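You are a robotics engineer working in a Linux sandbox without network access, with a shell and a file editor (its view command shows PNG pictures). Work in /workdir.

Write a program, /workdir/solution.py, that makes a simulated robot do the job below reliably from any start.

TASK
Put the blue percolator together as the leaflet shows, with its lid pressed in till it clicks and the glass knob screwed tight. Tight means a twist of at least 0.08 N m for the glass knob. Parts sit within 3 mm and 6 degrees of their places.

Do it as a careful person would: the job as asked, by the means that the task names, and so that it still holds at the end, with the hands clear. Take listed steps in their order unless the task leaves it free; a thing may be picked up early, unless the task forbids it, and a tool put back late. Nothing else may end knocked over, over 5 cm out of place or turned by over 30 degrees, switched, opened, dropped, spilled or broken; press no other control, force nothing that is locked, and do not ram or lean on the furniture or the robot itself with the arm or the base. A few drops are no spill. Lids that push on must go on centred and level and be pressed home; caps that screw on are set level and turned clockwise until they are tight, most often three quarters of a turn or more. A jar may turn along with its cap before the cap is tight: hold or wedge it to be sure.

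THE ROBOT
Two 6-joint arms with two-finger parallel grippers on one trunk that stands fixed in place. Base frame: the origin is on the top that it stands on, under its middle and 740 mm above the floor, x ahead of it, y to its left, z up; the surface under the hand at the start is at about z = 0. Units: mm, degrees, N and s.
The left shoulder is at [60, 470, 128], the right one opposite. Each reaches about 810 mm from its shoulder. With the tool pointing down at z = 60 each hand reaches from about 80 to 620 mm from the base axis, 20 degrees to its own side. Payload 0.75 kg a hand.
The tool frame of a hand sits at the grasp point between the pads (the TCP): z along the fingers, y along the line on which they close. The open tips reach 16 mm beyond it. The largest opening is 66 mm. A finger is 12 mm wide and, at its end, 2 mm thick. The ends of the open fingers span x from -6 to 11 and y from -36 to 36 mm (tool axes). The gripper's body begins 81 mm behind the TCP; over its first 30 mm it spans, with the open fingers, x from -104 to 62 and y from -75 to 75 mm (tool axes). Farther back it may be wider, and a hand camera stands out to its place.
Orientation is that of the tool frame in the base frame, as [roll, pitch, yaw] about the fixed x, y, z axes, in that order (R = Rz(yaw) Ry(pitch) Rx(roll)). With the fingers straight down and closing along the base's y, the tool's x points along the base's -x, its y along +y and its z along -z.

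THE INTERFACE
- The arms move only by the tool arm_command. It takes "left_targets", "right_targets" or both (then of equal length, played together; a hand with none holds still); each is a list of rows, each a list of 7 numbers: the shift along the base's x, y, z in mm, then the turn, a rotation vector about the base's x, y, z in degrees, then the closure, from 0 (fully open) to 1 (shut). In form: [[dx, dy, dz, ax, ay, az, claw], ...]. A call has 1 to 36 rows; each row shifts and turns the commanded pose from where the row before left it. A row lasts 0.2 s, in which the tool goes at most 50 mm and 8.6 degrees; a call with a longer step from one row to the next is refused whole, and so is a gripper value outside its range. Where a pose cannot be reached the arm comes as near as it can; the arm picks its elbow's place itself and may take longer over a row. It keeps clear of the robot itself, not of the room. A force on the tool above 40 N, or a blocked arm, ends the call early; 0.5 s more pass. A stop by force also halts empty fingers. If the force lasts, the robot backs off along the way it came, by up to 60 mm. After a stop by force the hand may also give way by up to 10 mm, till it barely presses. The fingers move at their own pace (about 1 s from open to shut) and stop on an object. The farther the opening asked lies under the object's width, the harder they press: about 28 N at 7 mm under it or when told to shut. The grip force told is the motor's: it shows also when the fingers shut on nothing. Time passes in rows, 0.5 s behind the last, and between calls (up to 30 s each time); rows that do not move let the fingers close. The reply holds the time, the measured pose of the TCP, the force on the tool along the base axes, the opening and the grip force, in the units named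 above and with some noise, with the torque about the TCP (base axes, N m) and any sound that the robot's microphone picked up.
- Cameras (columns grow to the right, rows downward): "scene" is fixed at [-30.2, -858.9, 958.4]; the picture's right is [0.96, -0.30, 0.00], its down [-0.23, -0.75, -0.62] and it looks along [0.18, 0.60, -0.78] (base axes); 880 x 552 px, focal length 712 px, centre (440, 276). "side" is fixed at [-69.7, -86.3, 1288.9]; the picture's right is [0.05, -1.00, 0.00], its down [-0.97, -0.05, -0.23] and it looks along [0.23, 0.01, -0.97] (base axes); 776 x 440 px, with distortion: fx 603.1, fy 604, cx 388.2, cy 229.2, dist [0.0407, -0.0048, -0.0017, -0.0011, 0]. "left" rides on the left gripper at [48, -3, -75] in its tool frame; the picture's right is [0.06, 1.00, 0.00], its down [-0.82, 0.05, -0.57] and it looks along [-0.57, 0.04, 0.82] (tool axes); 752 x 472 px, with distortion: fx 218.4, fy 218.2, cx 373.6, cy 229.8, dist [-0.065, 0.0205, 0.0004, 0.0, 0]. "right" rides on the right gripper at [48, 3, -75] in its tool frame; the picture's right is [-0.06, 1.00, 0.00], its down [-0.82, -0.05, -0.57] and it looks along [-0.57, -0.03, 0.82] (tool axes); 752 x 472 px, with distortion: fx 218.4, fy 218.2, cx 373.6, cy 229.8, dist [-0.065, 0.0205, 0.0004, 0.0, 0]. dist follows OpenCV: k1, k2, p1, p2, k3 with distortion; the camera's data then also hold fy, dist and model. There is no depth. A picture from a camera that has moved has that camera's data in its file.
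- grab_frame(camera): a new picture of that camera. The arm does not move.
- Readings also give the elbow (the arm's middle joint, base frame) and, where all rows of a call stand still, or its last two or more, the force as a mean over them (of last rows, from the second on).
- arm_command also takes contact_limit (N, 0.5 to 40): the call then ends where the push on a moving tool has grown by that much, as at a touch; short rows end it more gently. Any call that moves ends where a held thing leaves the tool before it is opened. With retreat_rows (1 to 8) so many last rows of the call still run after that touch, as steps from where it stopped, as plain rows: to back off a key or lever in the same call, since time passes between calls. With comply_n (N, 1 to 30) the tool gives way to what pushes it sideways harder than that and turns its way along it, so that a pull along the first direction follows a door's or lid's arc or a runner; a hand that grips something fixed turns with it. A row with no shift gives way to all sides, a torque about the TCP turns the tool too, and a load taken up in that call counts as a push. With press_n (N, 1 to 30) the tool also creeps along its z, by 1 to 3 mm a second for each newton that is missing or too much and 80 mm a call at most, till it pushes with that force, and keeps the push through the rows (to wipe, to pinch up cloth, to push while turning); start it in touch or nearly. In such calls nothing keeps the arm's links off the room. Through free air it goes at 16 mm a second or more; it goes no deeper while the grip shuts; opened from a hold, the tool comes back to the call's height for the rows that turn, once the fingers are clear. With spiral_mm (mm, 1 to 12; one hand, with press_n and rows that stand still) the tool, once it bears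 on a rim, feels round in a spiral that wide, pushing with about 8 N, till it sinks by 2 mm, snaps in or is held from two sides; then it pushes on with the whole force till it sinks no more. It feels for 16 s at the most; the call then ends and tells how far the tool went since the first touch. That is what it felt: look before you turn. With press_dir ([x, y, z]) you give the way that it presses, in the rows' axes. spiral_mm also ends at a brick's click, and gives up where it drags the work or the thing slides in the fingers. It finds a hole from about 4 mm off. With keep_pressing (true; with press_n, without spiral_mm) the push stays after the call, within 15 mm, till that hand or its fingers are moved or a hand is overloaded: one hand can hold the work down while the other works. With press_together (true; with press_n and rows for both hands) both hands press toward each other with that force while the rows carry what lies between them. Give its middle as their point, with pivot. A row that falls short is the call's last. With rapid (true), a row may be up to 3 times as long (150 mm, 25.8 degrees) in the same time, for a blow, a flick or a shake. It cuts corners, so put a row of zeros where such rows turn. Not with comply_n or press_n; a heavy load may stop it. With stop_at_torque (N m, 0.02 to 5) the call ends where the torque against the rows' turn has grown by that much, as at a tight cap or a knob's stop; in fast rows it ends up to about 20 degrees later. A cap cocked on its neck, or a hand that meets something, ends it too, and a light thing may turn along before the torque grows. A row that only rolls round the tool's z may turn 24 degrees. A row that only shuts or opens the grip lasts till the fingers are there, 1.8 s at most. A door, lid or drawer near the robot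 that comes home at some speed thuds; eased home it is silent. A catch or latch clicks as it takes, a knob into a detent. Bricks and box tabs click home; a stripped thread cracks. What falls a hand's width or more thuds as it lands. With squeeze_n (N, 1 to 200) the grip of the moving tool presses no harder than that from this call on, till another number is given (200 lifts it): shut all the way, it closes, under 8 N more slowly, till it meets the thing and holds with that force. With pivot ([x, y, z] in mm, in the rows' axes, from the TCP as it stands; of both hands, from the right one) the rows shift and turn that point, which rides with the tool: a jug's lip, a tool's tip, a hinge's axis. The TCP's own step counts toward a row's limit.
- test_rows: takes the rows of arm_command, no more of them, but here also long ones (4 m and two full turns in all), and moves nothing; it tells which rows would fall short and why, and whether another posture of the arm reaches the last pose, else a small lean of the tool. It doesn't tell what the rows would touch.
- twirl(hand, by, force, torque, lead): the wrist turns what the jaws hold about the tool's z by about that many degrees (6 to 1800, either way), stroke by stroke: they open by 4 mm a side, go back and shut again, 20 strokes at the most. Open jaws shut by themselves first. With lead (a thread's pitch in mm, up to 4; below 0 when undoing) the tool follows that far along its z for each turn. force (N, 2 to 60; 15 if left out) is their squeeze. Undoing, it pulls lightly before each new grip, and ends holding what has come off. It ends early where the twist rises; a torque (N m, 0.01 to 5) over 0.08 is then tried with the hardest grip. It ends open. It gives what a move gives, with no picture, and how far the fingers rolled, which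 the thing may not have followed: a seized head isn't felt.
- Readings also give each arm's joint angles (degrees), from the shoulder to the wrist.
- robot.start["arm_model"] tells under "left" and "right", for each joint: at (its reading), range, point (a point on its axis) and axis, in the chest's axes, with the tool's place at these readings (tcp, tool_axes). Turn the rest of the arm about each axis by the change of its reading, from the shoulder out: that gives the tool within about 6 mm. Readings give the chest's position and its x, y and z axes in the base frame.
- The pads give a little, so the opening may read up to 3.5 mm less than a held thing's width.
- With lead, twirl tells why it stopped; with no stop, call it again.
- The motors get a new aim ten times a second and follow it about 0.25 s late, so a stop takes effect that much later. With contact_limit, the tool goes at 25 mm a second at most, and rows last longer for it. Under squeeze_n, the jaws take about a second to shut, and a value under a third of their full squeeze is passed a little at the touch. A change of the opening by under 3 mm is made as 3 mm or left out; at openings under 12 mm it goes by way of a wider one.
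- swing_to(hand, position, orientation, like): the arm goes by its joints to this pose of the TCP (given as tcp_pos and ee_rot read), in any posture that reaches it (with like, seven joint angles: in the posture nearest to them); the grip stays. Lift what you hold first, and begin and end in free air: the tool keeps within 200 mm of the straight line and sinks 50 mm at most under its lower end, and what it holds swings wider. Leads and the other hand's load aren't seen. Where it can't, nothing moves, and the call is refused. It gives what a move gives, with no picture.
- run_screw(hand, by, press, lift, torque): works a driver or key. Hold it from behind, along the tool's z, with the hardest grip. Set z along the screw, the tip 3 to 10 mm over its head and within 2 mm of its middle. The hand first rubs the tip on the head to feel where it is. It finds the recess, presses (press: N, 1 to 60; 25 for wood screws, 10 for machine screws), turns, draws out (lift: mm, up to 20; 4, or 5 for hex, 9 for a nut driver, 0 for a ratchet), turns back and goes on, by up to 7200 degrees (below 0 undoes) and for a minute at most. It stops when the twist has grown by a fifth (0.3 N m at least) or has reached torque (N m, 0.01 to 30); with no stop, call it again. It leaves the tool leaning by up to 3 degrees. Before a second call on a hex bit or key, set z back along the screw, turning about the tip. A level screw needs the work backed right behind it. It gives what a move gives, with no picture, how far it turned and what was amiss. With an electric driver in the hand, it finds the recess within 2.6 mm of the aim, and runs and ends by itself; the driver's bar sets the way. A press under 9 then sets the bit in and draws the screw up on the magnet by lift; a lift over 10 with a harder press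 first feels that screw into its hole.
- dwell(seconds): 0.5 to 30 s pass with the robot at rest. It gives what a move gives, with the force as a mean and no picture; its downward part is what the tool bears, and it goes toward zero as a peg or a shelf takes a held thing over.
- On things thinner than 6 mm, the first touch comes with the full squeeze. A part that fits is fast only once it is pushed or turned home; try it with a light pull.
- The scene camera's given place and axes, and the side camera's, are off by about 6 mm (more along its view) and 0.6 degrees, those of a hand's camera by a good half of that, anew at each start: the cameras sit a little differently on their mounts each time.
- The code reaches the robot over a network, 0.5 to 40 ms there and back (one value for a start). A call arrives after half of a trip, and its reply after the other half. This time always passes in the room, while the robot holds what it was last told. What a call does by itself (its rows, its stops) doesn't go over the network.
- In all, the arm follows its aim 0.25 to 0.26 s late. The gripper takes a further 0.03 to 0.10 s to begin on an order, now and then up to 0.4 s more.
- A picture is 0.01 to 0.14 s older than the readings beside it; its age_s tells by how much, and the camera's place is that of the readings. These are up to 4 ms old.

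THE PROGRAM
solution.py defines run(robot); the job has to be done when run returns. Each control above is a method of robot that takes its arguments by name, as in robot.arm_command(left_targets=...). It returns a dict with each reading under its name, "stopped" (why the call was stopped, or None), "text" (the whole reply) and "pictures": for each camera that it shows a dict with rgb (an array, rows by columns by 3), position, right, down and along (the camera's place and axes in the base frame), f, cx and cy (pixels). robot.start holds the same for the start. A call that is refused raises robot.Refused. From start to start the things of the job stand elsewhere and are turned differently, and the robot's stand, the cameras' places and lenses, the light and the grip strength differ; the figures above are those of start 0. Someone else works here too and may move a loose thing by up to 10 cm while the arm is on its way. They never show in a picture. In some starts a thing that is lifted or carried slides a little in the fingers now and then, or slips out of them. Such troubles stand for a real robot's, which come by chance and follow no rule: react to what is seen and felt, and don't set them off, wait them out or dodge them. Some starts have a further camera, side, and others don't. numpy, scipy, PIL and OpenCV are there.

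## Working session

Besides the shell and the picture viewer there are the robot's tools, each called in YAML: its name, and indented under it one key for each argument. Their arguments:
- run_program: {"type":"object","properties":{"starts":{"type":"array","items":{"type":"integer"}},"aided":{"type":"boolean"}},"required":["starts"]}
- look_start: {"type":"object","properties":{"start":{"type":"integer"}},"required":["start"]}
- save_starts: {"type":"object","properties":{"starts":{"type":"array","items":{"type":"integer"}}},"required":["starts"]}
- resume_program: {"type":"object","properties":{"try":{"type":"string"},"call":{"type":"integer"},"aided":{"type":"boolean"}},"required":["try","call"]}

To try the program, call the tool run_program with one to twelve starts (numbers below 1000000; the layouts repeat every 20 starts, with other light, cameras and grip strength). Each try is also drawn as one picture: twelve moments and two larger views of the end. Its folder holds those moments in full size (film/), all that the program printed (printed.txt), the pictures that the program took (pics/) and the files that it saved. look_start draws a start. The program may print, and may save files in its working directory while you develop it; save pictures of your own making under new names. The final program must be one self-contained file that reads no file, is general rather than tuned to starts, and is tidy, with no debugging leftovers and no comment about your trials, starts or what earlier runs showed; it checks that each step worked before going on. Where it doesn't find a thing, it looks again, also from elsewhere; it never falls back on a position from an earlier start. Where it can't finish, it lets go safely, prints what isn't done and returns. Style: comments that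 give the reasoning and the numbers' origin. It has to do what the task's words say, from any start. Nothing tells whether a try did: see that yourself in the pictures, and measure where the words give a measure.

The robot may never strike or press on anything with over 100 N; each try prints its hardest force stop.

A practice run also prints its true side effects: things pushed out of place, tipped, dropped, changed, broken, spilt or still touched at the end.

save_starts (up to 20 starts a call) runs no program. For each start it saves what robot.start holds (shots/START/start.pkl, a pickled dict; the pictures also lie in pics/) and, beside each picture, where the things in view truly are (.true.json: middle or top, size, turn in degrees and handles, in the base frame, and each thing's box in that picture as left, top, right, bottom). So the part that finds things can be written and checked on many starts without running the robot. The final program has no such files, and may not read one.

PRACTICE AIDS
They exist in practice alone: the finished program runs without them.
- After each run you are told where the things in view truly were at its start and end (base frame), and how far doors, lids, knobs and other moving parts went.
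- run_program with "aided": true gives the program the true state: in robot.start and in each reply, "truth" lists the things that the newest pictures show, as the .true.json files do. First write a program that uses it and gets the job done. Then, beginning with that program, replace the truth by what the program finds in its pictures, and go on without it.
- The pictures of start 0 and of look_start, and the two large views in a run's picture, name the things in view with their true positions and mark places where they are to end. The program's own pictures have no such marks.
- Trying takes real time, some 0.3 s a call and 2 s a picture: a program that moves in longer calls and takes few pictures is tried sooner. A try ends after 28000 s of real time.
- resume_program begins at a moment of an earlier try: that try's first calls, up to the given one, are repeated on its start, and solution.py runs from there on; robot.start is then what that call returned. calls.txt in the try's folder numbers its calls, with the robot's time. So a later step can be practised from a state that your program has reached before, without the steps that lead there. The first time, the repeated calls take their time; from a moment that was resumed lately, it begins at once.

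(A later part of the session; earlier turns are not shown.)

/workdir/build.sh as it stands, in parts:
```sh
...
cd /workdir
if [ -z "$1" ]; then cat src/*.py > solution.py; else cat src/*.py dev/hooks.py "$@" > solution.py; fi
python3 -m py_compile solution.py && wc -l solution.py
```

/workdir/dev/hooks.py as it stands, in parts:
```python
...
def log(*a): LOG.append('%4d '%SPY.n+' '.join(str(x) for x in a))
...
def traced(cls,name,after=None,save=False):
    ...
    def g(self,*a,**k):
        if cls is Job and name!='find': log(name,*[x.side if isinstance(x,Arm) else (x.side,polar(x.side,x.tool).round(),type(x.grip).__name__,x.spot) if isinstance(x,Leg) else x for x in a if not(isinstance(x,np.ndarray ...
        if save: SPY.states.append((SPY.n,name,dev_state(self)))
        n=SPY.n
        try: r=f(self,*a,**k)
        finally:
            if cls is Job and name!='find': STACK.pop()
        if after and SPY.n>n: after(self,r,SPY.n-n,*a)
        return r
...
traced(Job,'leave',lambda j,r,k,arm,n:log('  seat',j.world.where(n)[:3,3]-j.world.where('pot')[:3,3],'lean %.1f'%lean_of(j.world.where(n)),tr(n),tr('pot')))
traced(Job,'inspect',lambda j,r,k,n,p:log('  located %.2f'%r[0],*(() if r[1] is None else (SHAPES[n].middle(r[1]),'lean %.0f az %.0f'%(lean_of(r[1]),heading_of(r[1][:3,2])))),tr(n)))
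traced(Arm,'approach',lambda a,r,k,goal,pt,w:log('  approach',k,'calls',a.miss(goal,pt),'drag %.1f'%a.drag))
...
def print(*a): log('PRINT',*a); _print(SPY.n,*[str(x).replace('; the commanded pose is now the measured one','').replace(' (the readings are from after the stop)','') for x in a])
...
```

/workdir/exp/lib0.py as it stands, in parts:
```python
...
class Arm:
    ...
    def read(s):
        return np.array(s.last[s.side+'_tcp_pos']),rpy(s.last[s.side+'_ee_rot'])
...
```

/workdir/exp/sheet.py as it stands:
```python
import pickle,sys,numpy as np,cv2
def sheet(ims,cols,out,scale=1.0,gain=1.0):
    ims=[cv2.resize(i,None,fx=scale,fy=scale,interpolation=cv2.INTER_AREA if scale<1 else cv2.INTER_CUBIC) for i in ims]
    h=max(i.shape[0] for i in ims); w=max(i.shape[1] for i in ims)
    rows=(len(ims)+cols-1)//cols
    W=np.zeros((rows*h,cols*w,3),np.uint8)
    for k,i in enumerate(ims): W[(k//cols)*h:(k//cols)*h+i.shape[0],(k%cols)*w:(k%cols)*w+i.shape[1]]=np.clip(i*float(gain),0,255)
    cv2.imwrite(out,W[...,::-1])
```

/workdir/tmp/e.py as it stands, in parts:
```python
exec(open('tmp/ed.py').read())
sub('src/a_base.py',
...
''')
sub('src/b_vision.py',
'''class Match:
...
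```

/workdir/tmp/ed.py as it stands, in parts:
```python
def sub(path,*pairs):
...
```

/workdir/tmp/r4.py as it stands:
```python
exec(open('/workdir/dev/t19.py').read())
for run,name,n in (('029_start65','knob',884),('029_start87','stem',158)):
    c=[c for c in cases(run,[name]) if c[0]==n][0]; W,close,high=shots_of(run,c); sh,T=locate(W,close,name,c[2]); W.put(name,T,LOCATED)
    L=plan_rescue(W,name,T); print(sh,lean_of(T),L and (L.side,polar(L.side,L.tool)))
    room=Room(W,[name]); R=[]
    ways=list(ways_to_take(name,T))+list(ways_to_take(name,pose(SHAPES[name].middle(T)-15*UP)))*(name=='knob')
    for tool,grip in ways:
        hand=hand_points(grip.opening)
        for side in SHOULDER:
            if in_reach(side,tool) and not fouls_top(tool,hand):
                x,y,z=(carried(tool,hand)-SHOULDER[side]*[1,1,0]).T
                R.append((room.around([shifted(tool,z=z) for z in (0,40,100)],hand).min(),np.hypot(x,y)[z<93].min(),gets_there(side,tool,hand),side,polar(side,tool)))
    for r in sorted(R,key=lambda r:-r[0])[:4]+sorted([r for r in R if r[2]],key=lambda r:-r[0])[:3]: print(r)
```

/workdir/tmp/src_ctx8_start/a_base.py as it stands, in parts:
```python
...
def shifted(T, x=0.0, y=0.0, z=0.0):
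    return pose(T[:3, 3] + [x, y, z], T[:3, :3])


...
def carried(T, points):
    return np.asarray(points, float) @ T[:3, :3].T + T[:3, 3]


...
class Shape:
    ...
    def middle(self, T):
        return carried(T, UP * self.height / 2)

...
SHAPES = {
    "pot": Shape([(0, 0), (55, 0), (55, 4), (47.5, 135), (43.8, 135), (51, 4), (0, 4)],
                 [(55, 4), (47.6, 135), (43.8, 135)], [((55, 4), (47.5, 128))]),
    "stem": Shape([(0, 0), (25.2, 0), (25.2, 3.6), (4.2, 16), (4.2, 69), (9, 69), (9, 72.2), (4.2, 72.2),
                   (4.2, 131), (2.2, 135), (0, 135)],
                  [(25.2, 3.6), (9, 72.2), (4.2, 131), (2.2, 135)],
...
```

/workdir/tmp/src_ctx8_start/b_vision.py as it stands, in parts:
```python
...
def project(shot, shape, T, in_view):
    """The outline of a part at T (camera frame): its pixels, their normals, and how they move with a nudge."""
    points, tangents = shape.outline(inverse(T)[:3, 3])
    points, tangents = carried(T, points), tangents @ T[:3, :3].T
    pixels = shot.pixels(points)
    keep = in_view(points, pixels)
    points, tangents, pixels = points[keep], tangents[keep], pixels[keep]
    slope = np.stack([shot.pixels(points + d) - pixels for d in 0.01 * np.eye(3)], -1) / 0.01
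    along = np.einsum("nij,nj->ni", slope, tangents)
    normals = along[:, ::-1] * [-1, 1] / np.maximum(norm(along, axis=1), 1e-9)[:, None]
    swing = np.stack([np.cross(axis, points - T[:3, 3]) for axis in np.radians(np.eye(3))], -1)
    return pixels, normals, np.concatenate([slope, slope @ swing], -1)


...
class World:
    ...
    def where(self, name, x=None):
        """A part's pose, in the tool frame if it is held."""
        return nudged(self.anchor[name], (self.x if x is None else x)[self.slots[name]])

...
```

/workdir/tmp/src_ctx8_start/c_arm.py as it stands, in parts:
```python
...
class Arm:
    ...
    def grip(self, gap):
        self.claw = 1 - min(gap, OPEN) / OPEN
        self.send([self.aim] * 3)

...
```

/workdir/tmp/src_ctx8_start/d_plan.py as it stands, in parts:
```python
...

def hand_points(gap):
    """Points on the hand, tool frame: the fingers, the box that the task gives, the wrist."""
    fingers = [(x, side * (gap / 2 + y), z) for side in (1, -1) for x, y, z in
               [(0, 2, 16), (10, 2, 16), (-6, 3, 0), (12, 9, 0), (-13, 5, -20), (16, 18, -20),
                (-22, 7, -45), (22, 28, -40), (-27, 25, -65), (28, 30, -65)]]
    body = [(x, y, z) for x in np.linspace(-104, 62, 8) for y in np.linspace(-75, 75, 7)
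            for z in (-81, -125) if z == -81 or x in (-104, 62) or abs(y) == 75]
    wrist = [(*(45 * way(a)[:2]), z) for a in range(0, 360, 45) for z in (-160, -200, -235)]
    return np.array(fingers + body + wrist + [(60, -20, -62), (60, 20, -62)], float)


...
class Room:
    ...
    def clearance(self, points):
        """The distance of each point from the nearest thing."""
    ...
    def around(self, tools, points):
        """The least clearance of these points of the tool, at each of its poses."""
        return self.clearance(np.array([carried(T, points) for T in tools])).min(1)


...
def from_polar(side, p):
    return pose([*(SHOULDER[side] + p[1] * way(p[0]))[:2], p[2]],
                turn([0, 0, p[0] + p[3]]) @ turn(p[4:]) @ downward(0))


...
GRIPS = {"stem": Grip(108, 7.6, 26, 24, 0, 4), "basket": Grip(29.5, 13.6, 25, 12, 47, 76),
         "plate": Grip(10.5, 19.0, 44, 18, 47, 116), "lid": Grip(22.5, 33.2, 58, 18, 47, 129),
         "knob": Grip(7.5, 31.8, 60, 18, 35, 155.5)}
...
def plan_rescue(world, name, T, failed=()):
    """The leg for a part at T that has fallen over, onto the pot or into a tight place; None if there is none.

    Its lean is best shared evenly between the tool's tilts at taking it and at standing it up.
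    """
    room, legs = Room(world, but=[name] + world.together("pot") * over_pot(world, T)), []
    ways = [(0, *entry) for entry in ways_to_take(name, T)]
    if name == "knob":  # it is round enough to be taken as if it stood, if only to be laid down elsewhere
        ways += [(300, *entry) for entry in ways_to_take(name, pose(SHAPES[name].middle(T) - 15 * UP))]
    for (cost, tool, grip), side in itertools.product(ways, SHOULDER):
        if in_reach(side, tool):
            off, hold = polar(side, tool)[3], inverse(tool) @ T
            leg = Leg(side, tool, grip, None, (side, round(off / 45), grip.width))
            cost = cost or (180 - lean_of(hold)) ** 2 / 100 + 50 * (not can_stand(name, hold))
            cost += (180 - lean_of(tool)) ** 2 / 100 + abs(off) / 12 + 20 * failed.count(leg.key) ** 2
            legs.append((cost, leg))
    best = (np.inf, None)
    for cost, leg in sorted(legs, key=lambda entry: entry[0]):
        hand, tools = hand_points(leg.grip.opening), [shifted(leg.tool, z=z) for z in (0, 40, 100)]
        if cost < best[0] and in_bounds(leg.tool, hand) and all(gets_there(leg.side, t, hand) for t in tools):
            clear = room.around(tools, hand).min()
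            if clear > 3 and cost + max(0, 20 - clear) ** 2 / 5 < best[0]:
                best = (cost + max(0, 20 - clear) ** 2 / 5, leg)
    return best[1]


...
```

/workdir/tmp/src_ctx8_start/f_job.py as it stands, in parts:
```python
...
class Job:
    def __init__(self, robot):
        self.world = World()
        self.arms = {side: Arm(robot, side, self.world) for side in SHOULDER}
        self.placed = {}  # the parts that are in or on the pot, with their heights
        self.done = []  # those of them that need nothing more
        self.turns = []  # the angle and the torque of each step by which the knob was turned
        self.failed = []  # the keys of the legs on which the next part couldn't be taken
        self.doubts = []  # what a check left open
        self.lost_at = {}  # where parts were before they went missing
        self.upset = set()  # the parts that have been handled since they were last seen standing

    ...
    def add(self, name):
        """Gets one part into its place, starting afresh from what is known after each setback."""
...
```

```bash
cd /workdir && python3 - <<'E'
exec(open('tmp/ed.py').read())
sub('src/d_plan.py',
'''def hand_points(gap):
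    """Points on the hand, tool frame: the fingers, the box that the task gives, the wrist."""''',
'''def hand_points(gap, slim=False):
    """Points on the hand, tool frame: the fingers, the box that the task gives, the wrist.

    Pictures show that the body is a cross within that box; slim leaves out the box's empty corners.
    """''',
'''    wrist = [(*(45''',
'''    if slim:
        body = [(x, np.clip(y, -32, 32), z) for x, y, z in body] + [(np.clip(x, -35, 35), y, z) for x, y, z in body]
    wrist = [(*(45''',
'''            clear = room.around(tools, hand).min()
            if clear > 3 and cost +''',
'''            clear = room.around(tools, hand_points(leg.grip.opening, slim=True)).min()
            if clear > 3 and cost +''')
sub('dev/hooks.py',"lambda j,r,k,n,p:log('  located","lambda j,r,k,n,p,*x:log('  located",
"for x in a if not(isinstance(x,np.ndarray) and x.ndim>1)]","for x in a if not(isinstance(x,np.ndarray) and x.ndim>1) and not isinstance(x,list)]")
E
time python3 tmp/r4.py
```

```text
0.6421886478515252 48.583012418035224 None
(np.float64(-0.25218844889587366), np.float64(84.65889467168374), False, 'right', array([ 62.09, 174.96,  31.02,  -2.09,   0.  , -25.  ,   0.  ]))
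(np.float64(-1.8479075591553595), np.float64(76.73742972309604), False, 'right', array([ 62.34, 175.08,  31.02, -17.34,   0.  , -25.  ,   0.  ]))
(np.float64(-3.73697393482815), np.float64(62.79696716446694), False, 'right', array([ 63.42, 176.71,  29.11, -42.29, -10.89, -32.3 ,   3.16]))
(np.float64(-3.7523986493120844), np.float64(66.76104820241581), False, 'right', array([ 63.18, 177.59,  29.31, -42.05, -10.98, -27.32,   2.68]))
(np.float64(-8.135172851215659), np.float64(122.2089039741326), True, 'right', array([ 66.27, 178.81,  25.85,  83.73,  -0.  ,  35.  ,   0.  ]))
(np.float64(-8.524026002498587), np.float64(139.98616144204323), True, 'right', array([ 62.81, 174.04,  29.15, 148.37,   0.  ,  -3.58,   0.  ]))
(np.float64(-9.014071459201034), np.float64(134.82243138705377), True, 'right', array([ 64.07, 174.23,  27.98, 137.06,  11.18,   7.38,   0.72]))
0.44755245708544666 97.47348713578363 None
(np.float64(2.512838387690799), np.float64(310.1362341533463), True, 'right', array([ 83.78, 422.44,  30.95, -16.05, -14.33, -37.52,   4.9 ]))
(np.float64(-1.736619120876746), np.float64(257.1579825446561), True, 'right', array([ 83.87, 415.92,  26.54, 163.86,  14.46,  32.55,   4.25]))
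(np.float64(-3.2150488738432728), np.float64(337.8970667648131), True, 'right', array([ 83.67, 425.77,  31.55, -15.94, -14.67, -22.61,   2.95]))
(np.float64(-3.726705630761444), np.float64(320.4926353588873), True, 'right', array([ 83.71, 424.65,  31.45, -15.98, -14.58, -27.58,   3.6 ]))
(np.float64(2.512838387690799), np.float64(310.1362341533463), True, 'right', array([ 83.78, 422.44,  30.95, -16.05, -14.33, -37.52,   4.9 ]))
(np.float64(-1.736619120876746), np.float64(257.1579825446561), True, 'right', array([ 83.87, 415.92,  26.54, 163.86,  14.46,  32.55,   4.25]))
(np.float64(-3.2150488738432728), np.float64(337.8970667648131), True, 'right', array([ 83.67, 425.77,  31.55, -15.94, -14.67, -22.61,   2.95]))
real	0m9.648s
user	0m9.548s
sys	0m0.120s
```

```bash
cd /workdir && sed -i 's/for z in (0,40,100)\],hand).min()/for z in (0,40,100)],hand_points(grip.opening,True)).min()/' tmp/r4.py && cat >> tmp/r4.py <<'E'
    print('pot',W.where('pot')[:3,3],list(W.handles)[:3],'part',SHAPES[name].middle(T),T[:3,2])
    r=sorted([r for r in R if r[2]],key=lambda r:-r[0])[0]; tool=from_polar(r[3],r[4]); P=hand_points(GRIPS[name].opening,True)
    for z in (0,40,100):
        c=room.clearance(carried(shifted(tool,z=z),P)); i=c.argmin(); print(z,c[i],P[i],carried(shifted(tool,z=z),P[i]))
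E
python3 tmp/r4.py
```

```text
0.6421886478515252 48.583012418035224 None
(np.float64(1.5141759434116722), np.float64(76.73742972309604), False, 'right', array([ 62.34, 175.08,  31.02, -17.34,   0.  , -25.  ,   0.  ]))
(np.float64(0.3595640816522483), np.float64(55.01795594781562), False, 'right', array([ 63.87, 175.  ,  28.42, -42.74, -10.68, -42.27,   4.14]))
(np.float64(-0.25218844889587366), np.float64(84.65889467168374), False, 'right', array([ 62.09, 174.96,  31.02,  -2.09,   0.  , -25.  ,   0.  ]))
(np.float64(-0.5992017650320918), np.float64(47.54468446527623), False, 'right', array([ 64.9 , 170.52,  24.38, 136.23,  10.89,  32.3 ,   3.16]))
(np.float64(-8.249748707884757), np.float64(122.2089039741326), True, 'right', array([ 66.27, 178.81,  25.85,  83.73,  -0.  ,  35.  ,   0.  ]))
(np.float64(-8.497652258426108), np.float64(134.82243138705377), True, 'right', array([ 64.07, 174.23,  27.98, 137.06,  11.18,   7.38,   0.72]))
(np.float64(-8.946346954565197), np.float64(139.98616144204323), True, 'right', array([ 62.81, 174.04,  29.15, 148.37,   0.  ,  -3.58,   0.  ]))
pot [ 217.54 -224.18   -0.01] [0, 20, 40] part [ 143.33 -312.88   17.05] [0.64 0.39 0.66]
0 -8.249748707884814 [ 35. -50. -81.] [ 141.54 -254.11  112.28]
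40 -8.135172851215659 [  0. -32.  16.] [ 155.89 -283.18   52.75]
100 -8.135172851215659 [  0. -32.  16.] [ 155.89 -283.18  112.75]
0.44755245708544666 97.47348713578363 None
(np.float64(0.9701481991765419), np.float64(310.1362341533463), True, 'right', array([ 83.78, 422.44,  30.95, -16.05, -14.33, -37.52,   4.9 ]))
(np.float64(0.6254865194549026), np.float64(257.1579825446561), True, 'right', array([ 83.87, 415.92,  26.54, 163.86,  14.46,  32.55,   4.25]))
(np.float64(-3.2150488738432728), np.float64(337.8970667648131), True, 'right', array([ 83.67, 425.77,  31.55, -15.94, -14.67, -22.61,   2.95]))
(np.float64(-3.726705630761444), np.float64(320.4926353588873), True, 'right', array([ 83.71, 424.65,  31.45, -15.98, -14.58, -27.58,   3.6 ]))
(np.float64(0.9701481991765419), np.float64(310.1362341533463), True, 'right', array([ 83.78, 422.44,  30.95, -16.05, -14.33, -37.52,   4.9 ]))
(np.float64(0.6254865194549026), np.float64(257.1579825446561), True, 'right', array([ 83.87, 415.92,  26.54, 163.86,  14.46,  32.55,   4.25]))
(np.float64(-3.2150488738432728), np.float64(337.8970667648131), True, 'right', array([ 83.67, 425.77,  31.55, -15.94, -14.67, -22.61,   2.95]))
pot [241.78 -69.5   -0.  ] [0, 20, 40] part [101.58 -71.21  15.41] [-0.34 -0.93 -0.13]
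0 0.9701481991765419 [-35.  75. -81.] [ 10.12 -34.52  94.32]
40 17.215561621825422 [ 12. -22.   0.] [123.62 -67.6   69.49]
100 17.215561621825422 [ 12. -22.   0.] [123.62 -67.6  129.49]
```

```bash
cd /workdir && grep -n "found\|PRINT" runs/029_start87/log.txt | cut -c1-260 | head; grep -n "found\|PRINT" runs/029_start65/log.txt | cut -c1-260 | tail -12; cat dev/t19.py
```

```text
13:  35 found pot [5.2 0.8] lid [3.5 0.5] knob [2.8 0. ] stem [4.  1.4] plate [5.6 1.6] basket [4.4 1.7] handle [171.0] leaflet [ 690.8 -305. ] {pot [237.0, -69.0] t0 y171 z0.0}
38: 137 PRINT DROPPED {stem [98.0, -72.0] t99 y0 z-28.0} from [142.5  -3.8] 144
39: 137 PRINT Setback: dropped.
148: 438 PRINT Stopped: can't find the stem.
149: 439 PRINT Not done: the stem isn't in place; the basket isn't in place; the plate isn't in place; the lid isn't in place; the knob isn't in place.
147: 412 PRINT Setback: the basket isn't where it was.
194: 576 PRINT DROPPED {plate [471.0, 174.0] t0 y-34 z0.0} from [437.8 105.6] 48
195: 576 PRINT Setback: dropped.
205: 596 found pot [0.9 1.3] lid [1.4 0.8] knob [ 2.8 -0.6] stem [1.2 0. ] basket [2.1 0.5] plate [3.8 0.3] handle [336.0] leaflet [ 617.9 -356. ] {pot [217.0, -224.0] t0 y-23 z0.0}
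248: 739 PRINT DROPPED {lid [294.0, -533.0] t0 y-1 z0.0} from [ 230.2 -483.4] 104
249: 739 PRINT Setback: dropped.
260: 763 found pot [1.3 1.3] knob [ 3.2 -0.5] stem [1.8 0.2] basket [2.5 1.6] plate [2.9 0.8] lid [ 2.4 -0.4] handle [336.0] leaflet [ 617.9 -356. ] {pot [217.0, -224.0] t0 y-23 z0.0}
292: 861 PRINT DROPPED {knob [141.0, -313.0] t49 y-81 z-10.0} from [ 192.6 -312.7] 217
293: 861 PRINT Setback: dropped.
308: 893 found pot [1.6 0.9] lid [ 2.6 -0. ] knob [  0.9 -11.6] handle [336.0] leaflet [ 617.9 -356. ] {pot [216.0, -225.0] t0 y-23 z0.0}
309: 893 PRINT Stopped: no arm can take the knob where it is.
310: 894 PRINT Not done: the knob isn't in place.
# replay of inspections: cases(run) -> (n,name,place,close shots,high shots,truth)
exec(open('/workdir/dev/off.py').read()); import re
def cases(run,names):
    L=open(f'/workdir/runs/{run}/log.txt').read().split('\n'); out=[]; high=[]; cur=None; last=''
    for l in L:
        if not l[:4].strip().isdigit(): continue
        n=int(l[:4])
        if ' inspect ' in l: cur=(l.split()[2],np.array(l.split('[')[1].strip(']').split(),float),[]); last='i'
        elif ' hunt ' in l: high=[]
        elif '  look' in l:
            if cur: cur[2].append(n)
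            else: high=[n] if last=='i' else high+[n]; last='h'
        elif ' located ' in l:
            m=re.search(r'\{(\w+) \[([^\]]*)\] t(\d+)',l)
            if cur[0] in names and cur[2]: out.append((n,*cur,list(high),np.array(m.group(2).split(','),float),int(m.group(3))))
            cur=None
    return out
def shots_of(run,c):
    S={s.n:s for s in load2(run,lambda n,t:n in c[3]+c[4])}; W=S[c[3][-1]].W
    for s in S.values(): W.mask_fingers(s); tint(W,s)
    return W,[S[n] for n in c[3]],[S[n] for n in c[4]]
RUNS=[os.path.basename(r) for r in sorted(glob.glob('/workdir/runs/02[789]_*'))]
def show(W,shots,name,T):
    V=copy.deepcopy(W); V.put(name,T,np.ones(6)*.01); ims=[]
    for s in shots:
        m=V.match(s,name,V.seen_from(s,name)); ims.append(label(cv2.resize(draw(s,[m]),(400,400)),'%d %.2f'%(s.n,m.share)))
    return ims
```

```bash
cd /workdir && sed -i "s/W.put(name,T,LOCATED)$/W.put(name,T,LOCATED); h=336 if name=='knob' else 171; W.handles=[h,h+180]/" tmp/r4.py && python3 tmp/r4.py; grep -n "handles" dev/off.py
```

```text
0.6421886478515252 48.583012418035224 ('right', array([ 63.19, 172.2 ,  28.31, 147.99,   0.  ,   6.42,   0.  ]))
(np.float64(17.47100871615693), np.float64(100.49651957155707), False, 'right', array([ 65.93, 175.53,  26.59,  99.07,   0.  ,  30.  ,  -0.  ]))
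(np.float64(16.97436206303458), np.float64(102.04540116249467), False, 'right', array([ 66.25, 175.37,  25.85,  98.75,   0.  ,  35.  ,  -0.  ]))
(np.float64(16.727460075513395), np.float64(101.30275751026161), False, 'right', array([ 63.89, 176.65,  31.01, -78.89,   0.  , -35.  ,   0.  ]))
(np.float64(16.30982129513552), np.float64(82.12422517312672), False, 'right', array([ 64.57, 173.98,  28.12, 115.43,   0.  ,  15.  ,  -0.  ]))
(np.float64(15.436657545329467), np.float64(123.26899376585504), True, 'right', array([ 66.56, 178.91,  25.01,  83.44,  -0.  ,  40.  ,   0.  ]))
(np.float64(10.215073329572988), np.float64(128.25591553469883), True, 'right', array([ 64.36, 178.25,  30.8 , -94.36,  -0.  , -40.  ,  -0.  ]))
(np.float64(9.038854570850859), np.float64(122.2089039741326), True, 'right', array([ 66.27, 178.81,  25.85,  83.73,  -0.  ,  35.  ,   0.  ]))
pot [ 217.54 -224.18   -0.01] [336, 516] part [ 143.33 -312.88   17.05] [0.64 0.39 0.66]
0 15.436657545329481 [ 22. -58. -40.] [ 152.49 -251.2    69.79]
40 15.436657545329481 [ 22. -58. -40.] [ 152.49 -251.2   109.79]
100 23.91238525206667 [ 12. -39.   0.] [ 158.62 -276.68  132.72]
0.44755245708544666 97.47348713578363 None
(np.float64(4.057023115793726), np.float64(416.3651389890491), True, 'right', array([ 83.43, 431.24,  30.6 , 164.3 ,  14.19, -42.02,  -5.48]))
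(np.float64(2.6287348292984447), np.float64(249.59086431280653), True, 'right', array([ 83.54, 415.29,  26.86, 166.18,  -0.  ,  32.47,  -0.  ]))
(np.float64(1.6627119465940439), np.float64(365.5586352560489), True, 'left', array([-84.19, 515.32,  30.98, -26.08,  -0.  , -42.53,   0.  ]))
(np.float64(1.4030276882285229), np.float64(331.7221547351658), True, 'left', array([-83.87, 509.37,  24.9 , 153.59,  -0.  ,  42.53,   0.  ]))
(np.float64(4.057023115793726), np.float64(416.3651389890491), True, 'right', array([ 83.43, 431.24,  30.6 , 164.3 ,  14.19, -42.02,  -5.48]))
(np.float64(2.6287348292984447), np.float64(249.59086431280653), True, 'right', array([ 83.54, 415.29,  26.86, 166.18,  -0.  ,  32.47,  -0.  ]))
(np.float64(1.6627119465940439), np.float64(365.5586352560489), True, 'left', array([-84.19, 515.32,  30.98, -26.08,  -0.  , -42.53,   0.  ]))
pot [241.78 -69.5   -0.  ] [171, 351] part [101.58 -71.21  15.41] [-0.34 -0.93 -0.13]
0 4.057023115793676 [-35. -75. -81.] [33.28 20.44 92.04]
40 11.504213013422916 [12. 22.  0.] [134.31 -42.22  68.44]
100 11.504213013422916 [12. 22.  0.] [134.31 -42.22 128.44]
```

```bash
cd /workdir && python3 - <<'E'
exec(open('tmp/ed.py').read())
sub('src/b_vision.py','''    swing = np.stack([np.cross(axis''','''    levers = np.stack([np.cross(axis''','slope @ swing]','slope @ levers]')
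sub('src/f_job.py',"# the keys of the legs on which the next part couldn't be taken","# the ways in which taking hold of the next part has failed")
E
./build.sh; awk 'length>115{print FILENAME":"FNR": "length}' src/*.py; python3 -m pyflakes solution.py 2>&1 | head; python3 - <<'E'
import ast,re,collections
s=open('/workdir/solution.py').read(); t=ast.parse(s)
names=set()
for n in ast.walk(t):
    if isinstance(n,(ast.FunctionDef,ast.ClassDef)): names.add(n.name)
    if isinstance(n,ast.Name) and isinstance(n.ctx,ast.Store): names.add(n.id)
    if isinstance(n,ast.Attribute) and isinstance(n.ctx,ast.Store): names.add(n.attr)
used=collections.Counter()
for n in ast.walk(t):
    if isinstance(n,ast.Name) and isinstance(n.ctx,ast.Load): used[n.id]+=1
    if isinstance(n,ast.Attribute) and isinstance(n.ctx,ast.Load): used[n.attr]+=1
print([n for n in names if not used[n]])
# unused locals / args per function
for f in ast.walk(t):
    if isinstance(f,ast.FunctionDef):
        st={n.id for n in ast.walk(f) if isinstance(n,ast.Name) and isinstance(n.ctx,ast.Store)}|{a.arg for a in f.args.args}
        ld={n.id for n in ast.walk(f) if isinstance(n,ast.Name) and isinstance(n.ctx,ast.Load)}
        if st-ld-{'_','self'}: print(f.name,st-ld)
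E
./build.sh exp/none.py
```

```text
1999 solution.py
src/b_vision.py:136: 116
src/d_plan.py:20: 116
src/e_find.py:189: 117
src/e_find.py:220: 116
src/e_find.py:265: 116
src/f_job.py:433: 117
src/f_job.py:466: 116
python3.13: No module named pyflakes
['_', '__init__', 'run']
outline {'eye'}
2105 solution.py
```

run_program:
  starts: [200,201,202,203,204,205,206,207,208,209,210,211]
  aided: true

```text
start 200: the program ran to its end; ended at 563 s after 553 calls; force stops 0; side effects: none; picture: runs/030_start200/film.png
truly, at the start (base frame, mm): percolator pot middle [270.0, -100.0, 68.0], turned 17.0 degrees; pump stem middle [85.0, -50.0, 68.0], turned 91.0 degrees; percolator basket middle [4.0, 141.0, 23.0], turned -179.0 degrees; spreader plate middle [118.0, 247.0, 9.0], turned -97.0 degrees; percolator lid middle [179.0, -320.0, 14.0], turned 18.0 degrees; glass knob middle [232.0, -505.0, 15.0], turned 30.0 degrees; leaflet middle [453.0, -439.0, 133.0], turned -71.0 degrees
truly, at the end (base frame, mm): percolator pot middle [270.0, -104.0, 68.0], turned 11.0 degrees; pump stem middle [268.0, -104.0, 72.0], turned 60.0 degrees; percolator basket middle [268.0, -104.0, 98.0], turned 114.0 degrees; spreader plate middle [268.0, -104.0, 125.0], turned -126.0 degrees; percolator lid middle [268.0, -105.0, 143.0], turned 18.0 degrees; glass knob middle [268.0, -105.0, 165.0], turned -116.0 degrees; leaflet middle [453.0, -439.0, 133.0], turned -71.0 degrees
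249 Setback: the plate isn't where it was.
553 The percolator is put together.
calls 553 t 562.7 real 1087

start 201: the program ran to its end; ended at 482 s after 487 calls; force stops 0; side effects: none; picture: runs/030_start201/film.png
truly, at the start (base frame, mm): percolator pot middle [218.0, 18.0, 68.0], turned -13.0 degrees; pump stem middle [310.0, 141.0, 68.0], turned 179.0 degrees; percolator basket middle [-4.0, 146.0, 23.0], turned 174.0 degrees; spreader plate middle [431.0, 187.0, 9.0], turned 47.0 degrees; percolator lid middle [47.0, -140.0, 14.0], turned -171.0 degrees; glass knob middle [191.0, -487.0, 15.0], turned 156.0 degrees; leaflet middle [398.0, -383.0, 133.0], turned -91.0 degrees
truly, at the end (base frame, mm): percolator pot middle [220.0, 15.0, 68.0], turned -16.0 degrees; pump stem middle [218.0, 15.0, 72.0], turned 153.0 degrees; percolator basket middle [217.0, 15.0, 98.0], turned -152.0 degrees; spreader plate middle [217.0, 15.0, 125.0], turned -35.0 degrees; percolator lid middle [219.0, 15.0, 143.0], turned 55.0 degrees; glass knob middle [219.0, 15.0, 165.0], turned 23.0 degrees; leaflet middle [398.0, -383.0, 133.0], turned -91.0 degrees
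487 The percolator is put together.
calls 487 t 482.1 real 967

start 202: the program ran to its end; ended at 617 s after 556 calls; force stops 0; side effects: none; picture: runs/030_start202/film.png
truly, at the start (base frame, mm): percolator pot middle [243.0, 73.0, 68.0], turned -130.0 degrees; pump stem middle [323.0, 421.0, 68.0], turned -153.0 degrees; percolator basket middle [135.0, 313.0, 23.0], turned -32.0 degrees; spreader plate middle [335.0, 255.0, 9.0], turned -148.0 degrees; percolator lid middle [218.0, -280.0, 14.0], turned -125.0 degrees; glass knob middle [321.0, -417.0, 15.0], turned 124.0 degrees
truly, at the end (base frame, mm): percolator pot middle [245.0, 71.0, 68.0], turned -132.0 degrees; pump stem middle [246.0, 73.0, 72.0], turned 153.0 degrees; percolator basket middle [246.0, 73.0, 98.0], turned -68.0 degrees; spreader plate middle [246.0, 73.0, 125.0], turned -177.0 degrees; percolator lid middle [246.0, 72.0, 143.0], turned 132.0 degrees; glass knob middle [246.0, 72.0, 165.0], turned 118.0 degrees; leaflet middle [490.0, -453.0, 133.0], turned -93.0 degrees
134 Setback: the left arm stopped: stopped in row 3 (left hand): the held thing left the tool.
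556 The percolator is put together.
calls 556 t 617.0 real 1119

start 203: the program ran to its end; ended at 474 s after 484 calls; force stops 0; side effects: none; picture: runs/030_start203/film.png
truly, at the start (base frame, mm): percolator pot middle [257.0, 195.0, 68.0], turned 82.0 degrees; pump stem middle [147.0, -22.0, 68.0], turned -53.0 degrees; percolator basket middle [33.0, 180.0, 23.0], turned 169.0 degrees; spreader plate middle [-84.0, 251.0, 9.0], turned -83.0 degrees; percolator lid middle [217.0, -137.0, 14.0], turned 98.0 degrees; glass knob middle [86.0, -115.0, 15.0], turned 124.0 degrees; leaflet middle [469.0, -252.0, 133.0], turned -80.0 degrees
truly, at the end (base frame, mm): percolator pot middle [257.0, 194.0, 68.0], turned 80.0 degrees; pump stem middle [258.0, 192.0, 72.0], turned -34.0 degrees; percolator basket middle [258.0, 191.0, 98.0], turned -154.0 degrees; spreader plate middle [257.0, 191.0, 125.0], turned -20.0 degrees; percolator lid middle [257.0, 192.0, 143.0], turned 111.0 degrees; glass knob middle [257.0, 192.0, 165.0], turned -35.0 degrees; leaflet middle [469.0, -252.0, 133.0], turned -80.0 degrees
484 The percolator is put together.
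calls 484 t 474.1 real 937

start 204: the program ran to its end; ended at 568 s after 554 calls; force stops 0; side effects: none; picture: runs/030_start204/film.png
truly, at the start (base frame, mm): percolator pot middle [205.0, -159.0, 68.0], turned 16.0 degrees; pump stem middle [375.0, -122.0, 68.0], turned 6.0 degrees; percolator basket middle [285.0, 358.0, 23.0], turned -92.0 degrees; spreader plate middle [491.0, 231.0, 9.0], turned -21.0 degrees; percolator lid middle [332.0, -397.0, 14.0], turned 104.0 degrees; glass knob middle [200.0, -427.0, 15.0], turned 48.0 degrees; leaflet middle [596.0, -386.0, 133.0], turned -101.0 degrees
truly, at the end (base frame, mm): percolator pot middle [206.0, -160.0, 68.0], turned 11.0 degrees; pump stem middle [205.0, -159.0, 72.0], turned 15.0 degrees; percolator basket middle [205.0, -159.0, 98.0], turned -156.0 degrees; spreader plate middle [205.0, -159.0, 125.0], turned -57.0 degrees; percolator lid middle [204.0, -160.0, 143.0], turned 146.0 degrees; glass knob middle [204.0, -160.0, 165.0], turned -121.0 degrees; leaflet middle [596.0, -386.0, 133.0], turned -101.0 degrees
554 The percolator is put together.
calls 554 t 568.0 real 1064

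start 205: the program ran to its end; ended at 506 s after 509 calls; force stops 0; side effects: none; picture: runs/030_start205/film.png
truly, at the start (base frame, mm): percolator pot middle [217.0, -224.0, 68.0], turned -23.0 degrees; pump stem middle [210.0, -53.0, 68.0], turned 167.0 degrees; percolator basket middle [117.0, 188.0, 23.0], turned -128.0 degrees; spreader plate middle [470.0, 175.0, 9.0], turned -34.0 degrees; percolator lid middle [357.0, -664.0, 14.0], turned -23.0 degrees; glass knob middle [325.0, -439.0, 15.0], turned -7.0 degrees; leaflet middle [614.0, -342.0, 133.0], turned -101.0 degrees
truly, at the end (base frame, mm): percolator pot middle [215.0, -224.0, 68.0], turned -25.0 degrees; pump stem middle [213.0, -223.0, 72.0], turned 156.0 degrees; percolator basket middle [214.0, -223.0, 98.0], turned -130.0 degrees; spreader plate middle [213.0, -223.0, 125.0], turned -56.0 degrees; percolator lid middle [214.0, -223.0, 143.0], turned 70.0 degrees; glass knob middle [214.0, -223.0, 165.0], turned -159.0 degrees; leaflet middle [614.0, -342.0, 133.0], turned -101.0 degrees
509 The percolator is put together.
calls 509 t 505.6 real 976

start 206: the program ran to its end; ended at 591 s after 587 calls; force stops 0; side effects: none; picture: runs/030_start206/film.png
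truly, at the start (base frame, mm): percolator pot middle [281.0, -113.0, 68.0], turned -101.0 degrees; pump stem middle [144.0, 78.0, 68.0], turned 38.0 degrees; percolator basket middle [325.0, 86.0, 23.0], turned -67.0 degrees; spreader plate middle [88.0, 252.0, 9.0], turned -134.0 degrees; percolator lid middle [284.0, -434.0, 14.0], turned 124.0 degrees; glass knob middle [261.0, -276.0, 15.0], turned 177.0 degrees; leaflet middle [505.0, -477.0, 133.0], turned -105.0 degrees
truly, at the end (base frame, mm): percolator pot middle [279.0, -115.0, 68.0], turned -146.0 degrees; pump stem middle [281.0, -115.0, 72.0], turned -30.0 degrees; percolator basket middle [281.0, -115.0, 98.0], turned 180.0 degrees; spreader plate middle [282.0, -115.0, 125.0], turned 165.0 degrees; percolator lid middle [281.0, -115.0, 143.0], turned 123.0 degrees; glass knob middle [281.0, -115.0, 165.0], turned 69.0 degrees; leaflet middle [505.0, -477.0, 133.0], turned -105.0 degrees
587 The percolator is put together.
calls 587 t 590.8 real 1049

start 207: the program ran to its end; ended at 529 s after 530 calls; force stops 0; side effects: none; picture: runs/030_start207/film.png
truly, at the start (base frame, mm): percolator pot middle [237.0, -69.0, 68.0], turned 171.0 degrees; pump stem middle [285.0, 125.0, 68.0], turned -57.0 degrees; percolator basket middle [274.0, 253.0, 23.0], turned 164.0 degrees; spreader plate middle [294.0, 385.0, 9.0], turned -90.0 degrees; percolator lid middle [280.0, -218.0, 14.0], turned 105.0 degrees; glass knob middle [414.0, -372.0, 15.0], turned 98.0 degrees; leaflet middle [684.0, -300.0, 133.0], turned -81.0 degrees
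truly, at the end (base frame, mm): percolator pot middle [245.0, -74.0, 68.0], turned 161.0 degrees; pump stem middle [246.0, -76.0, 72.0], turned -108.0 degrees; percolator basket middle [246.0, -75.0, 98.0], turned -8.0 degrees; spreader plate middle [246.0, -75.0, 125.0], turned 72.0 degrees; percolator lid middle [246.0, -75.0, 143.0], turned 130.0 degrees; glass knob middle [246.0, -75.0, 165.0], turned -97.0 degrees
352 Setback: the lid isn't where it was.
530 The percolator is put together.
calls 530 t 529.2 real 993

start 208: the program ran to its end; ended at 564 s after 550 calls; force stops 0; side effects: none; picture: runs/030_start208/film.png
truly, at the start (base frame, mm): percolator pot middle [223.0, -169.0, 68.0], turned -24.0 degrees; pump stem middle [337.0, 134.0, 68.0], turned 83.0 degrees; percolator basket middle [242.0, 144.0, 23.0], turned -80.0 degrees; spreader plate middle [372.0, 302.0, 9.0], turned 55.0 degrees; percolator lid middle [361.0, -354.0, 14.0], turned 100.0 degrees; glass knob middle [234.0, -498.0, 15.0], turned 166.0 degrees; leaflet middle [608.0, -424.0, 133.0], turned -86.0 degrees
truly, at the end (base frame, mm): percolator pot middle [224.0, -168.0, 68.0], turned -27.0 degrees; pump stem middle [223.0, -167.0, 72.0], turned 51.0 degrees; percolator basket middle [223.0, -167.0, 98.0], turned -111.0 degrees; spreader plate middle [223.0, -167.0, 125.0], turned 1.0 degrees; percolator lid middle [223.0, -168.0, 143.0], turned 135.0 degrees; glass knob middle [223.0, -168.0, 165.0], turned 8.0 degrees; leaflet middle [608.0, -424.0, 133.0], turned -86.0 degrees
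550 The percolator is put together.
calls 550 t 563.8 real 980

start 209: the program ran to its end; ended at 521 s after 528 calls; force stops 0; side effects: none; picture: runs/030_start209/film.png
truly, at the start (base frame, mm): percolator pot middle [317.0, -129.0, 68.0], turned -90.0 degrees; pump stem middle [212.0, 162.0, 68.0], turned -179.0 degrees; percolator basket middle [39.0, 110.0, 23.0], turned 40.0 degrees; spreader plate middle [336.0, 328.0, 9.0], turned -34.0 degrees; percolator lid middle [126.0, -183.0, 14.0], turned 138.0 degrees; glass knob middle [332.0, -545.0, 15.0], turned -39.0 degrees; leaflet middle [562.0, -371.0, 133.0], turned -86.0 degrees
truly, at the end (base frame, mm): percolator pot middle [318.0, -129.0, 68.0], turned -91.0 degrees; pump stem middle [318.0, -128.0, 72.0], turned 152.0 degrees; percolator basket middle [318.0, -128.0, 98.0], turned -54.0 degrees; spreader plate middle [318.0, -128.0, 125.0], turned -105.0 degrees; percolator lid middle [318.0, -128.0, 143.0], turned 114.0 degrees; glass knob middle [318.0, -128.0, 165.0], turned -173.0 degrees; leaflet middle [562.0, -371.0, 133.0], turned -86.0 degrees
528 The percolator is put together.
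calls 528 t 520.6 real 1017

start 210: the program ran to its end; ended at 469 s after 464 calls; force stops 0; side effects: none; picture: runs/030_start210/film.png
truly, at the start (base frame, mm): percolator pot middle [257.0, -58.0, 68.0], turned 174.0 degrees; pump stem middle [61.0, -92.0, 68.0], turned 41.0 degrees; percolator basket middle [170.0, 154.0, 23.0], turned -31.0 degrees; spreader plate middle [281.0, 164.0, 9.0], turned -145.0 degrees; percolator lid middle [39.0, -307.0, 14.0], turned 55.0 degrees; glass knob middle [200.0, -516.0, 15.0], turned 136.0 degrees; leaflet middle [413.0, -463.0, 133.0], turned -99.0 degrees
truly, at the end (base frame, mm): percolator pot middle [257.0, -57.0, 68.0], turned 171.0 degrees; pump stem middle [259.0, -57.0, 72.0], turned 22.0 degrees; percolator basket middle [260.0, -57.0, 98.0], turned -168.0 degrees; spreader plate middle [259.0, -57.0, 125.0], turned 61.0 degrees; percolator lid middle [259.0, -57.0, 143.0], turned 16.0 degrees; glass knob middle [259.0, -57.0, 165.0], turned 16.0 degrees; leaflet middle [413.0, -463.0, 133.0], turned -99.0 degrees
464 The percolator is put together.
calls 464 t 468.6 real 958

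start 211: the program ran to its end; ended at 607 s after 605 calls; force stops 0; side effects: none; picture: runs/030_start211/film.png
truly, at the start (base frame, mm): percolator pot middle [174.0, -129.0, 68.0], turned 20.0 degrees; pump stem middle [188.0, 73.0, 68.0], turned -150.0 degrees; percolator basket middle [74.0, 205.0, 23.0], turned -119.0 degrees; spreader plate middle [215.0, 330.0, 9.0], turned 139.0 degrees; percolator lid middle [226.0, -317.0, 14.0], turned -3.0 degrees; glass knob middle [106.0, -318.0, 15.0], turned 36.0 degrees; leaflet middle [458.0, -364.0, 133.0], turned -85.0 degrees
truly, at the end (base frame, mm): percolator pot middle [176.0, -130.0, 68.0], turned 17.0 degrees; pump stem middle [174.0, -131.0, 72.0], turned -156.0 degrees; percolator basket middle [174.0, -130.0, 98.0], turned -142.0 degrees; spreader plate middle [174.0, -131.0, 125.0], turned 101.0 degrees; percolator lid middle [174.0, -131.0, 143.0], turned 24.0 degrees; glass knob middle [174.0, -131.0, 165.0], turned -66.0 degrees; leaflet middle [458.0, -364.0, 133.0], turned -85.0 degrees
121 Setback: the basket isn't where it was.
605 The percolator is put together.
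calls 605 t 606.6 real 1148
```

```bash
cd /workdir; grep -A4 "twist" runs/030_start206/log.txt | cut -c1-330; cat dev/tight.py; for s in 200 201 202 203 204 205 206 207 208 209 210 211; do python3 dev/tight.py 030_start$s; done
```

```text
 486   twist False 
        tq 3 5 0 4 0 4 
        Fz 1 3 10 6 13 9 
        z  175.8 175.8 175.3 175.3 174.9 175.0 gap 32.4
 487     {knob [281.0, -111.0] t0 y27 z153.0} {lid [281.0, -111.0] t0 y169 z129.0} {pot [281.0, -112.0] t0 y-103 z0.0}
--
 549   twist False 
        tq 2 2 4 3 2 4 3 4 3 5 10 5 4 7 3 1 7 8 13 -4 1 8 13 19 17 13 12 17 10 
        Fz 6 -0 3 4 6 6 8 10 14 9 10 10 11 11 15 11 14 12 14 16 14 17 16 15 15 14 14 12 13 
        z  181.6 181.1 180.9 180.8 180.5 180.1 180.0 179.8 179.8 179.5 179.6 179.1 178.9 178.9 178.5 178.3 178.2 178.2 178.0 178.0 178.1 177.7 177.4 177.4 177.4 177.4 177.4 177.4 177.4 gap 31.9
 550     {knob [282.0, -113.0] t0 y76 z150.0} {lid [282.0, -113.0] t0 y130 z129.0} {pot [280.0, -114.0] t0 y-140 z0.0}
--
 582   twist True 
        tq 27 18 12 15 
        Fz 13 14 13 14 
        z  178.1 178.0 178.0 178.0 gap 31.0
 583     {knob [281.0, -114.0] t0 y69 z150.0} {lid [281.0, -114.0] t0 y123 z129.0} {pot [280.0, -115.0] t0 y-146 z0.0}
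# knob turn relative to the lid, and last torques
import sys,glob,re,numpy as np
for run in sorted(sum([glob.glob('/workdir/runs/'+a+'*') for a in sys.argv[1:]],[])):
    L=open(run+'/log.txt').read().split('\n'); I=[i for i,l in enumerate(L) if ' twist ' in l]
    if not I: print(run[-12:],'none'); continue
    y=lambda l,n:float(re.search(r'\{%s [^}]* y(-?\d+)'%n,l).group(1))
    k0=[y(l,'knob') for l in L[:I[0]] if '{knob' in l][-1]
    rel=[k0-y(L[I[0]+4],'lid')]+[y(L[i+4],'knob')-y(L[i+4],'lid') for i in I]
    d=[(a-b+20)%360-20 for a,b in zip(rel,rel[1:])]
    tq=sum([[int(v) for v in L[i+1].split()[1:]] for i in I],[]); F=sum([[int(v) for v in L[i+2].split()[1:]] for i in I],[])
    print(run[-12:],d,sum(d),'pot',round((y(L[I[-1]+4],'pot')-y(L[I[0]+4],'pot')+180)%360-180),'free',np.median(tq[:18]),'last',tq[-9:],'F',F[-3:])
030_start200 [90.0, 270.0] 360.0 pot -6 free 4.0 last [14, 20, 17, 17, 14, 34, 21, 17, 15] F [16, 16, 16]
030_start201 [90.0, 269.0] 359.0 pot -3 free 4.0 last [15, 19, 14, 16, 11, 28, 19, 17, 18] F [17, 17, 16]
030_start202 [89.0, 268.0] 357.0 pot -3 free 4.0 last [5, 7, 9, 11, 13, 19, 19, 17, 14] F [16, 16, 16]
030_start203 [90.0, 260.0] 350.0 pot -1 free 4.0 last [11, 5, 6, 9, 15, 21, 20, 20, 17] F [15, 16, 15]
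030_start204 [90.0, 271.0] 361.0 pot -5 free 4.0 last [14, 19, 15, 19, 14, 35, 25, 20, 16] F [14, 14, 13]
030_start205 [89.0, 261.0] 350.0 pot -2 free 2.5 last [7, 6, 10, 4, 10, 20, 15, 18, 14] F [12, 12, 12]
030_start206 [89.0, 272.0, 0.0] 361.0 pot -43 free 3.5 last [17, 13, 12, 17, 10, 27, 18, 12, 15] F [14, 13, 14]
030_start207 [91.0, 290.0] 381.0 pot -12 free 3.0 last [20, 15, 9, 10, 11, 24, 20, 20, 15] F [10, 10, 11]
030_start208 [91.0, 286.0] 377.0 pot -1 free 3.5 last [2, 5, 14, 15, 12, 20, 19, 16, 17] F [17, 19, 19]
030_start209 [90.0, 264.0] 354.0 pot 0 free 2.0 last [9, 5, 1, 3, 6, 19, 17, 14, 14] F [10, 10, 10]
030_start210 [89.0, 261.0] 350.0 pot -1 free 2.0 last [4, 1, 7, 6, 7, 17, 16, 18, 15] F [16, 15, 14]
030_start211 [90.0, 263.0] 353.0 pot -1 free 3.0 last [12, 16, 16, 16, 12, 20, 24, 20, 20] F [15, 16, 17]
```

```bash
cd /workdir && awk 'length>115{print FILENAME":"FNR": "$0}' src/*.py
```

```text
src/b_vision.py:136:                 scores = agreement(field, pixels, normals, moves, steps).mean(1) * (1 - np.minimum(cost / 150, 0.5))
src/d_plan.py:20:         body = [(x, np.clip(y, -32, 32), z) for x, y, z in body] + [(np.clip(x, -35, 35), y, z) for x, y, z in body]
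src/e_find.py:189:     """Up to three poses of the tool that show a part at this place from the left, from behind and from the right."""
src/e_find.py:220:     for heading, off, lean in itertools.product(range(0, 360, 20), (6, 18, 30, 42), (-50, -30, -12, 0, 12, 30, 50)):
src/e_find.py:265:         before, beyond = (along < 205) & (behind < 0) & (behind > -35), (abs(along - 245) < 25) & (abs(behind) < 15)
src/f_job.py:433:         while heading - last < most and clearance_at(room, arm.side, "knob", hold, place, last - 10, KNOB_STOPS) > 8:
src/f_job.py:466:             while len(readings) < 4 and np.mean(readings) > free + TIGHT - 0.02:  # one reading is noisy by 0.03 N m
```

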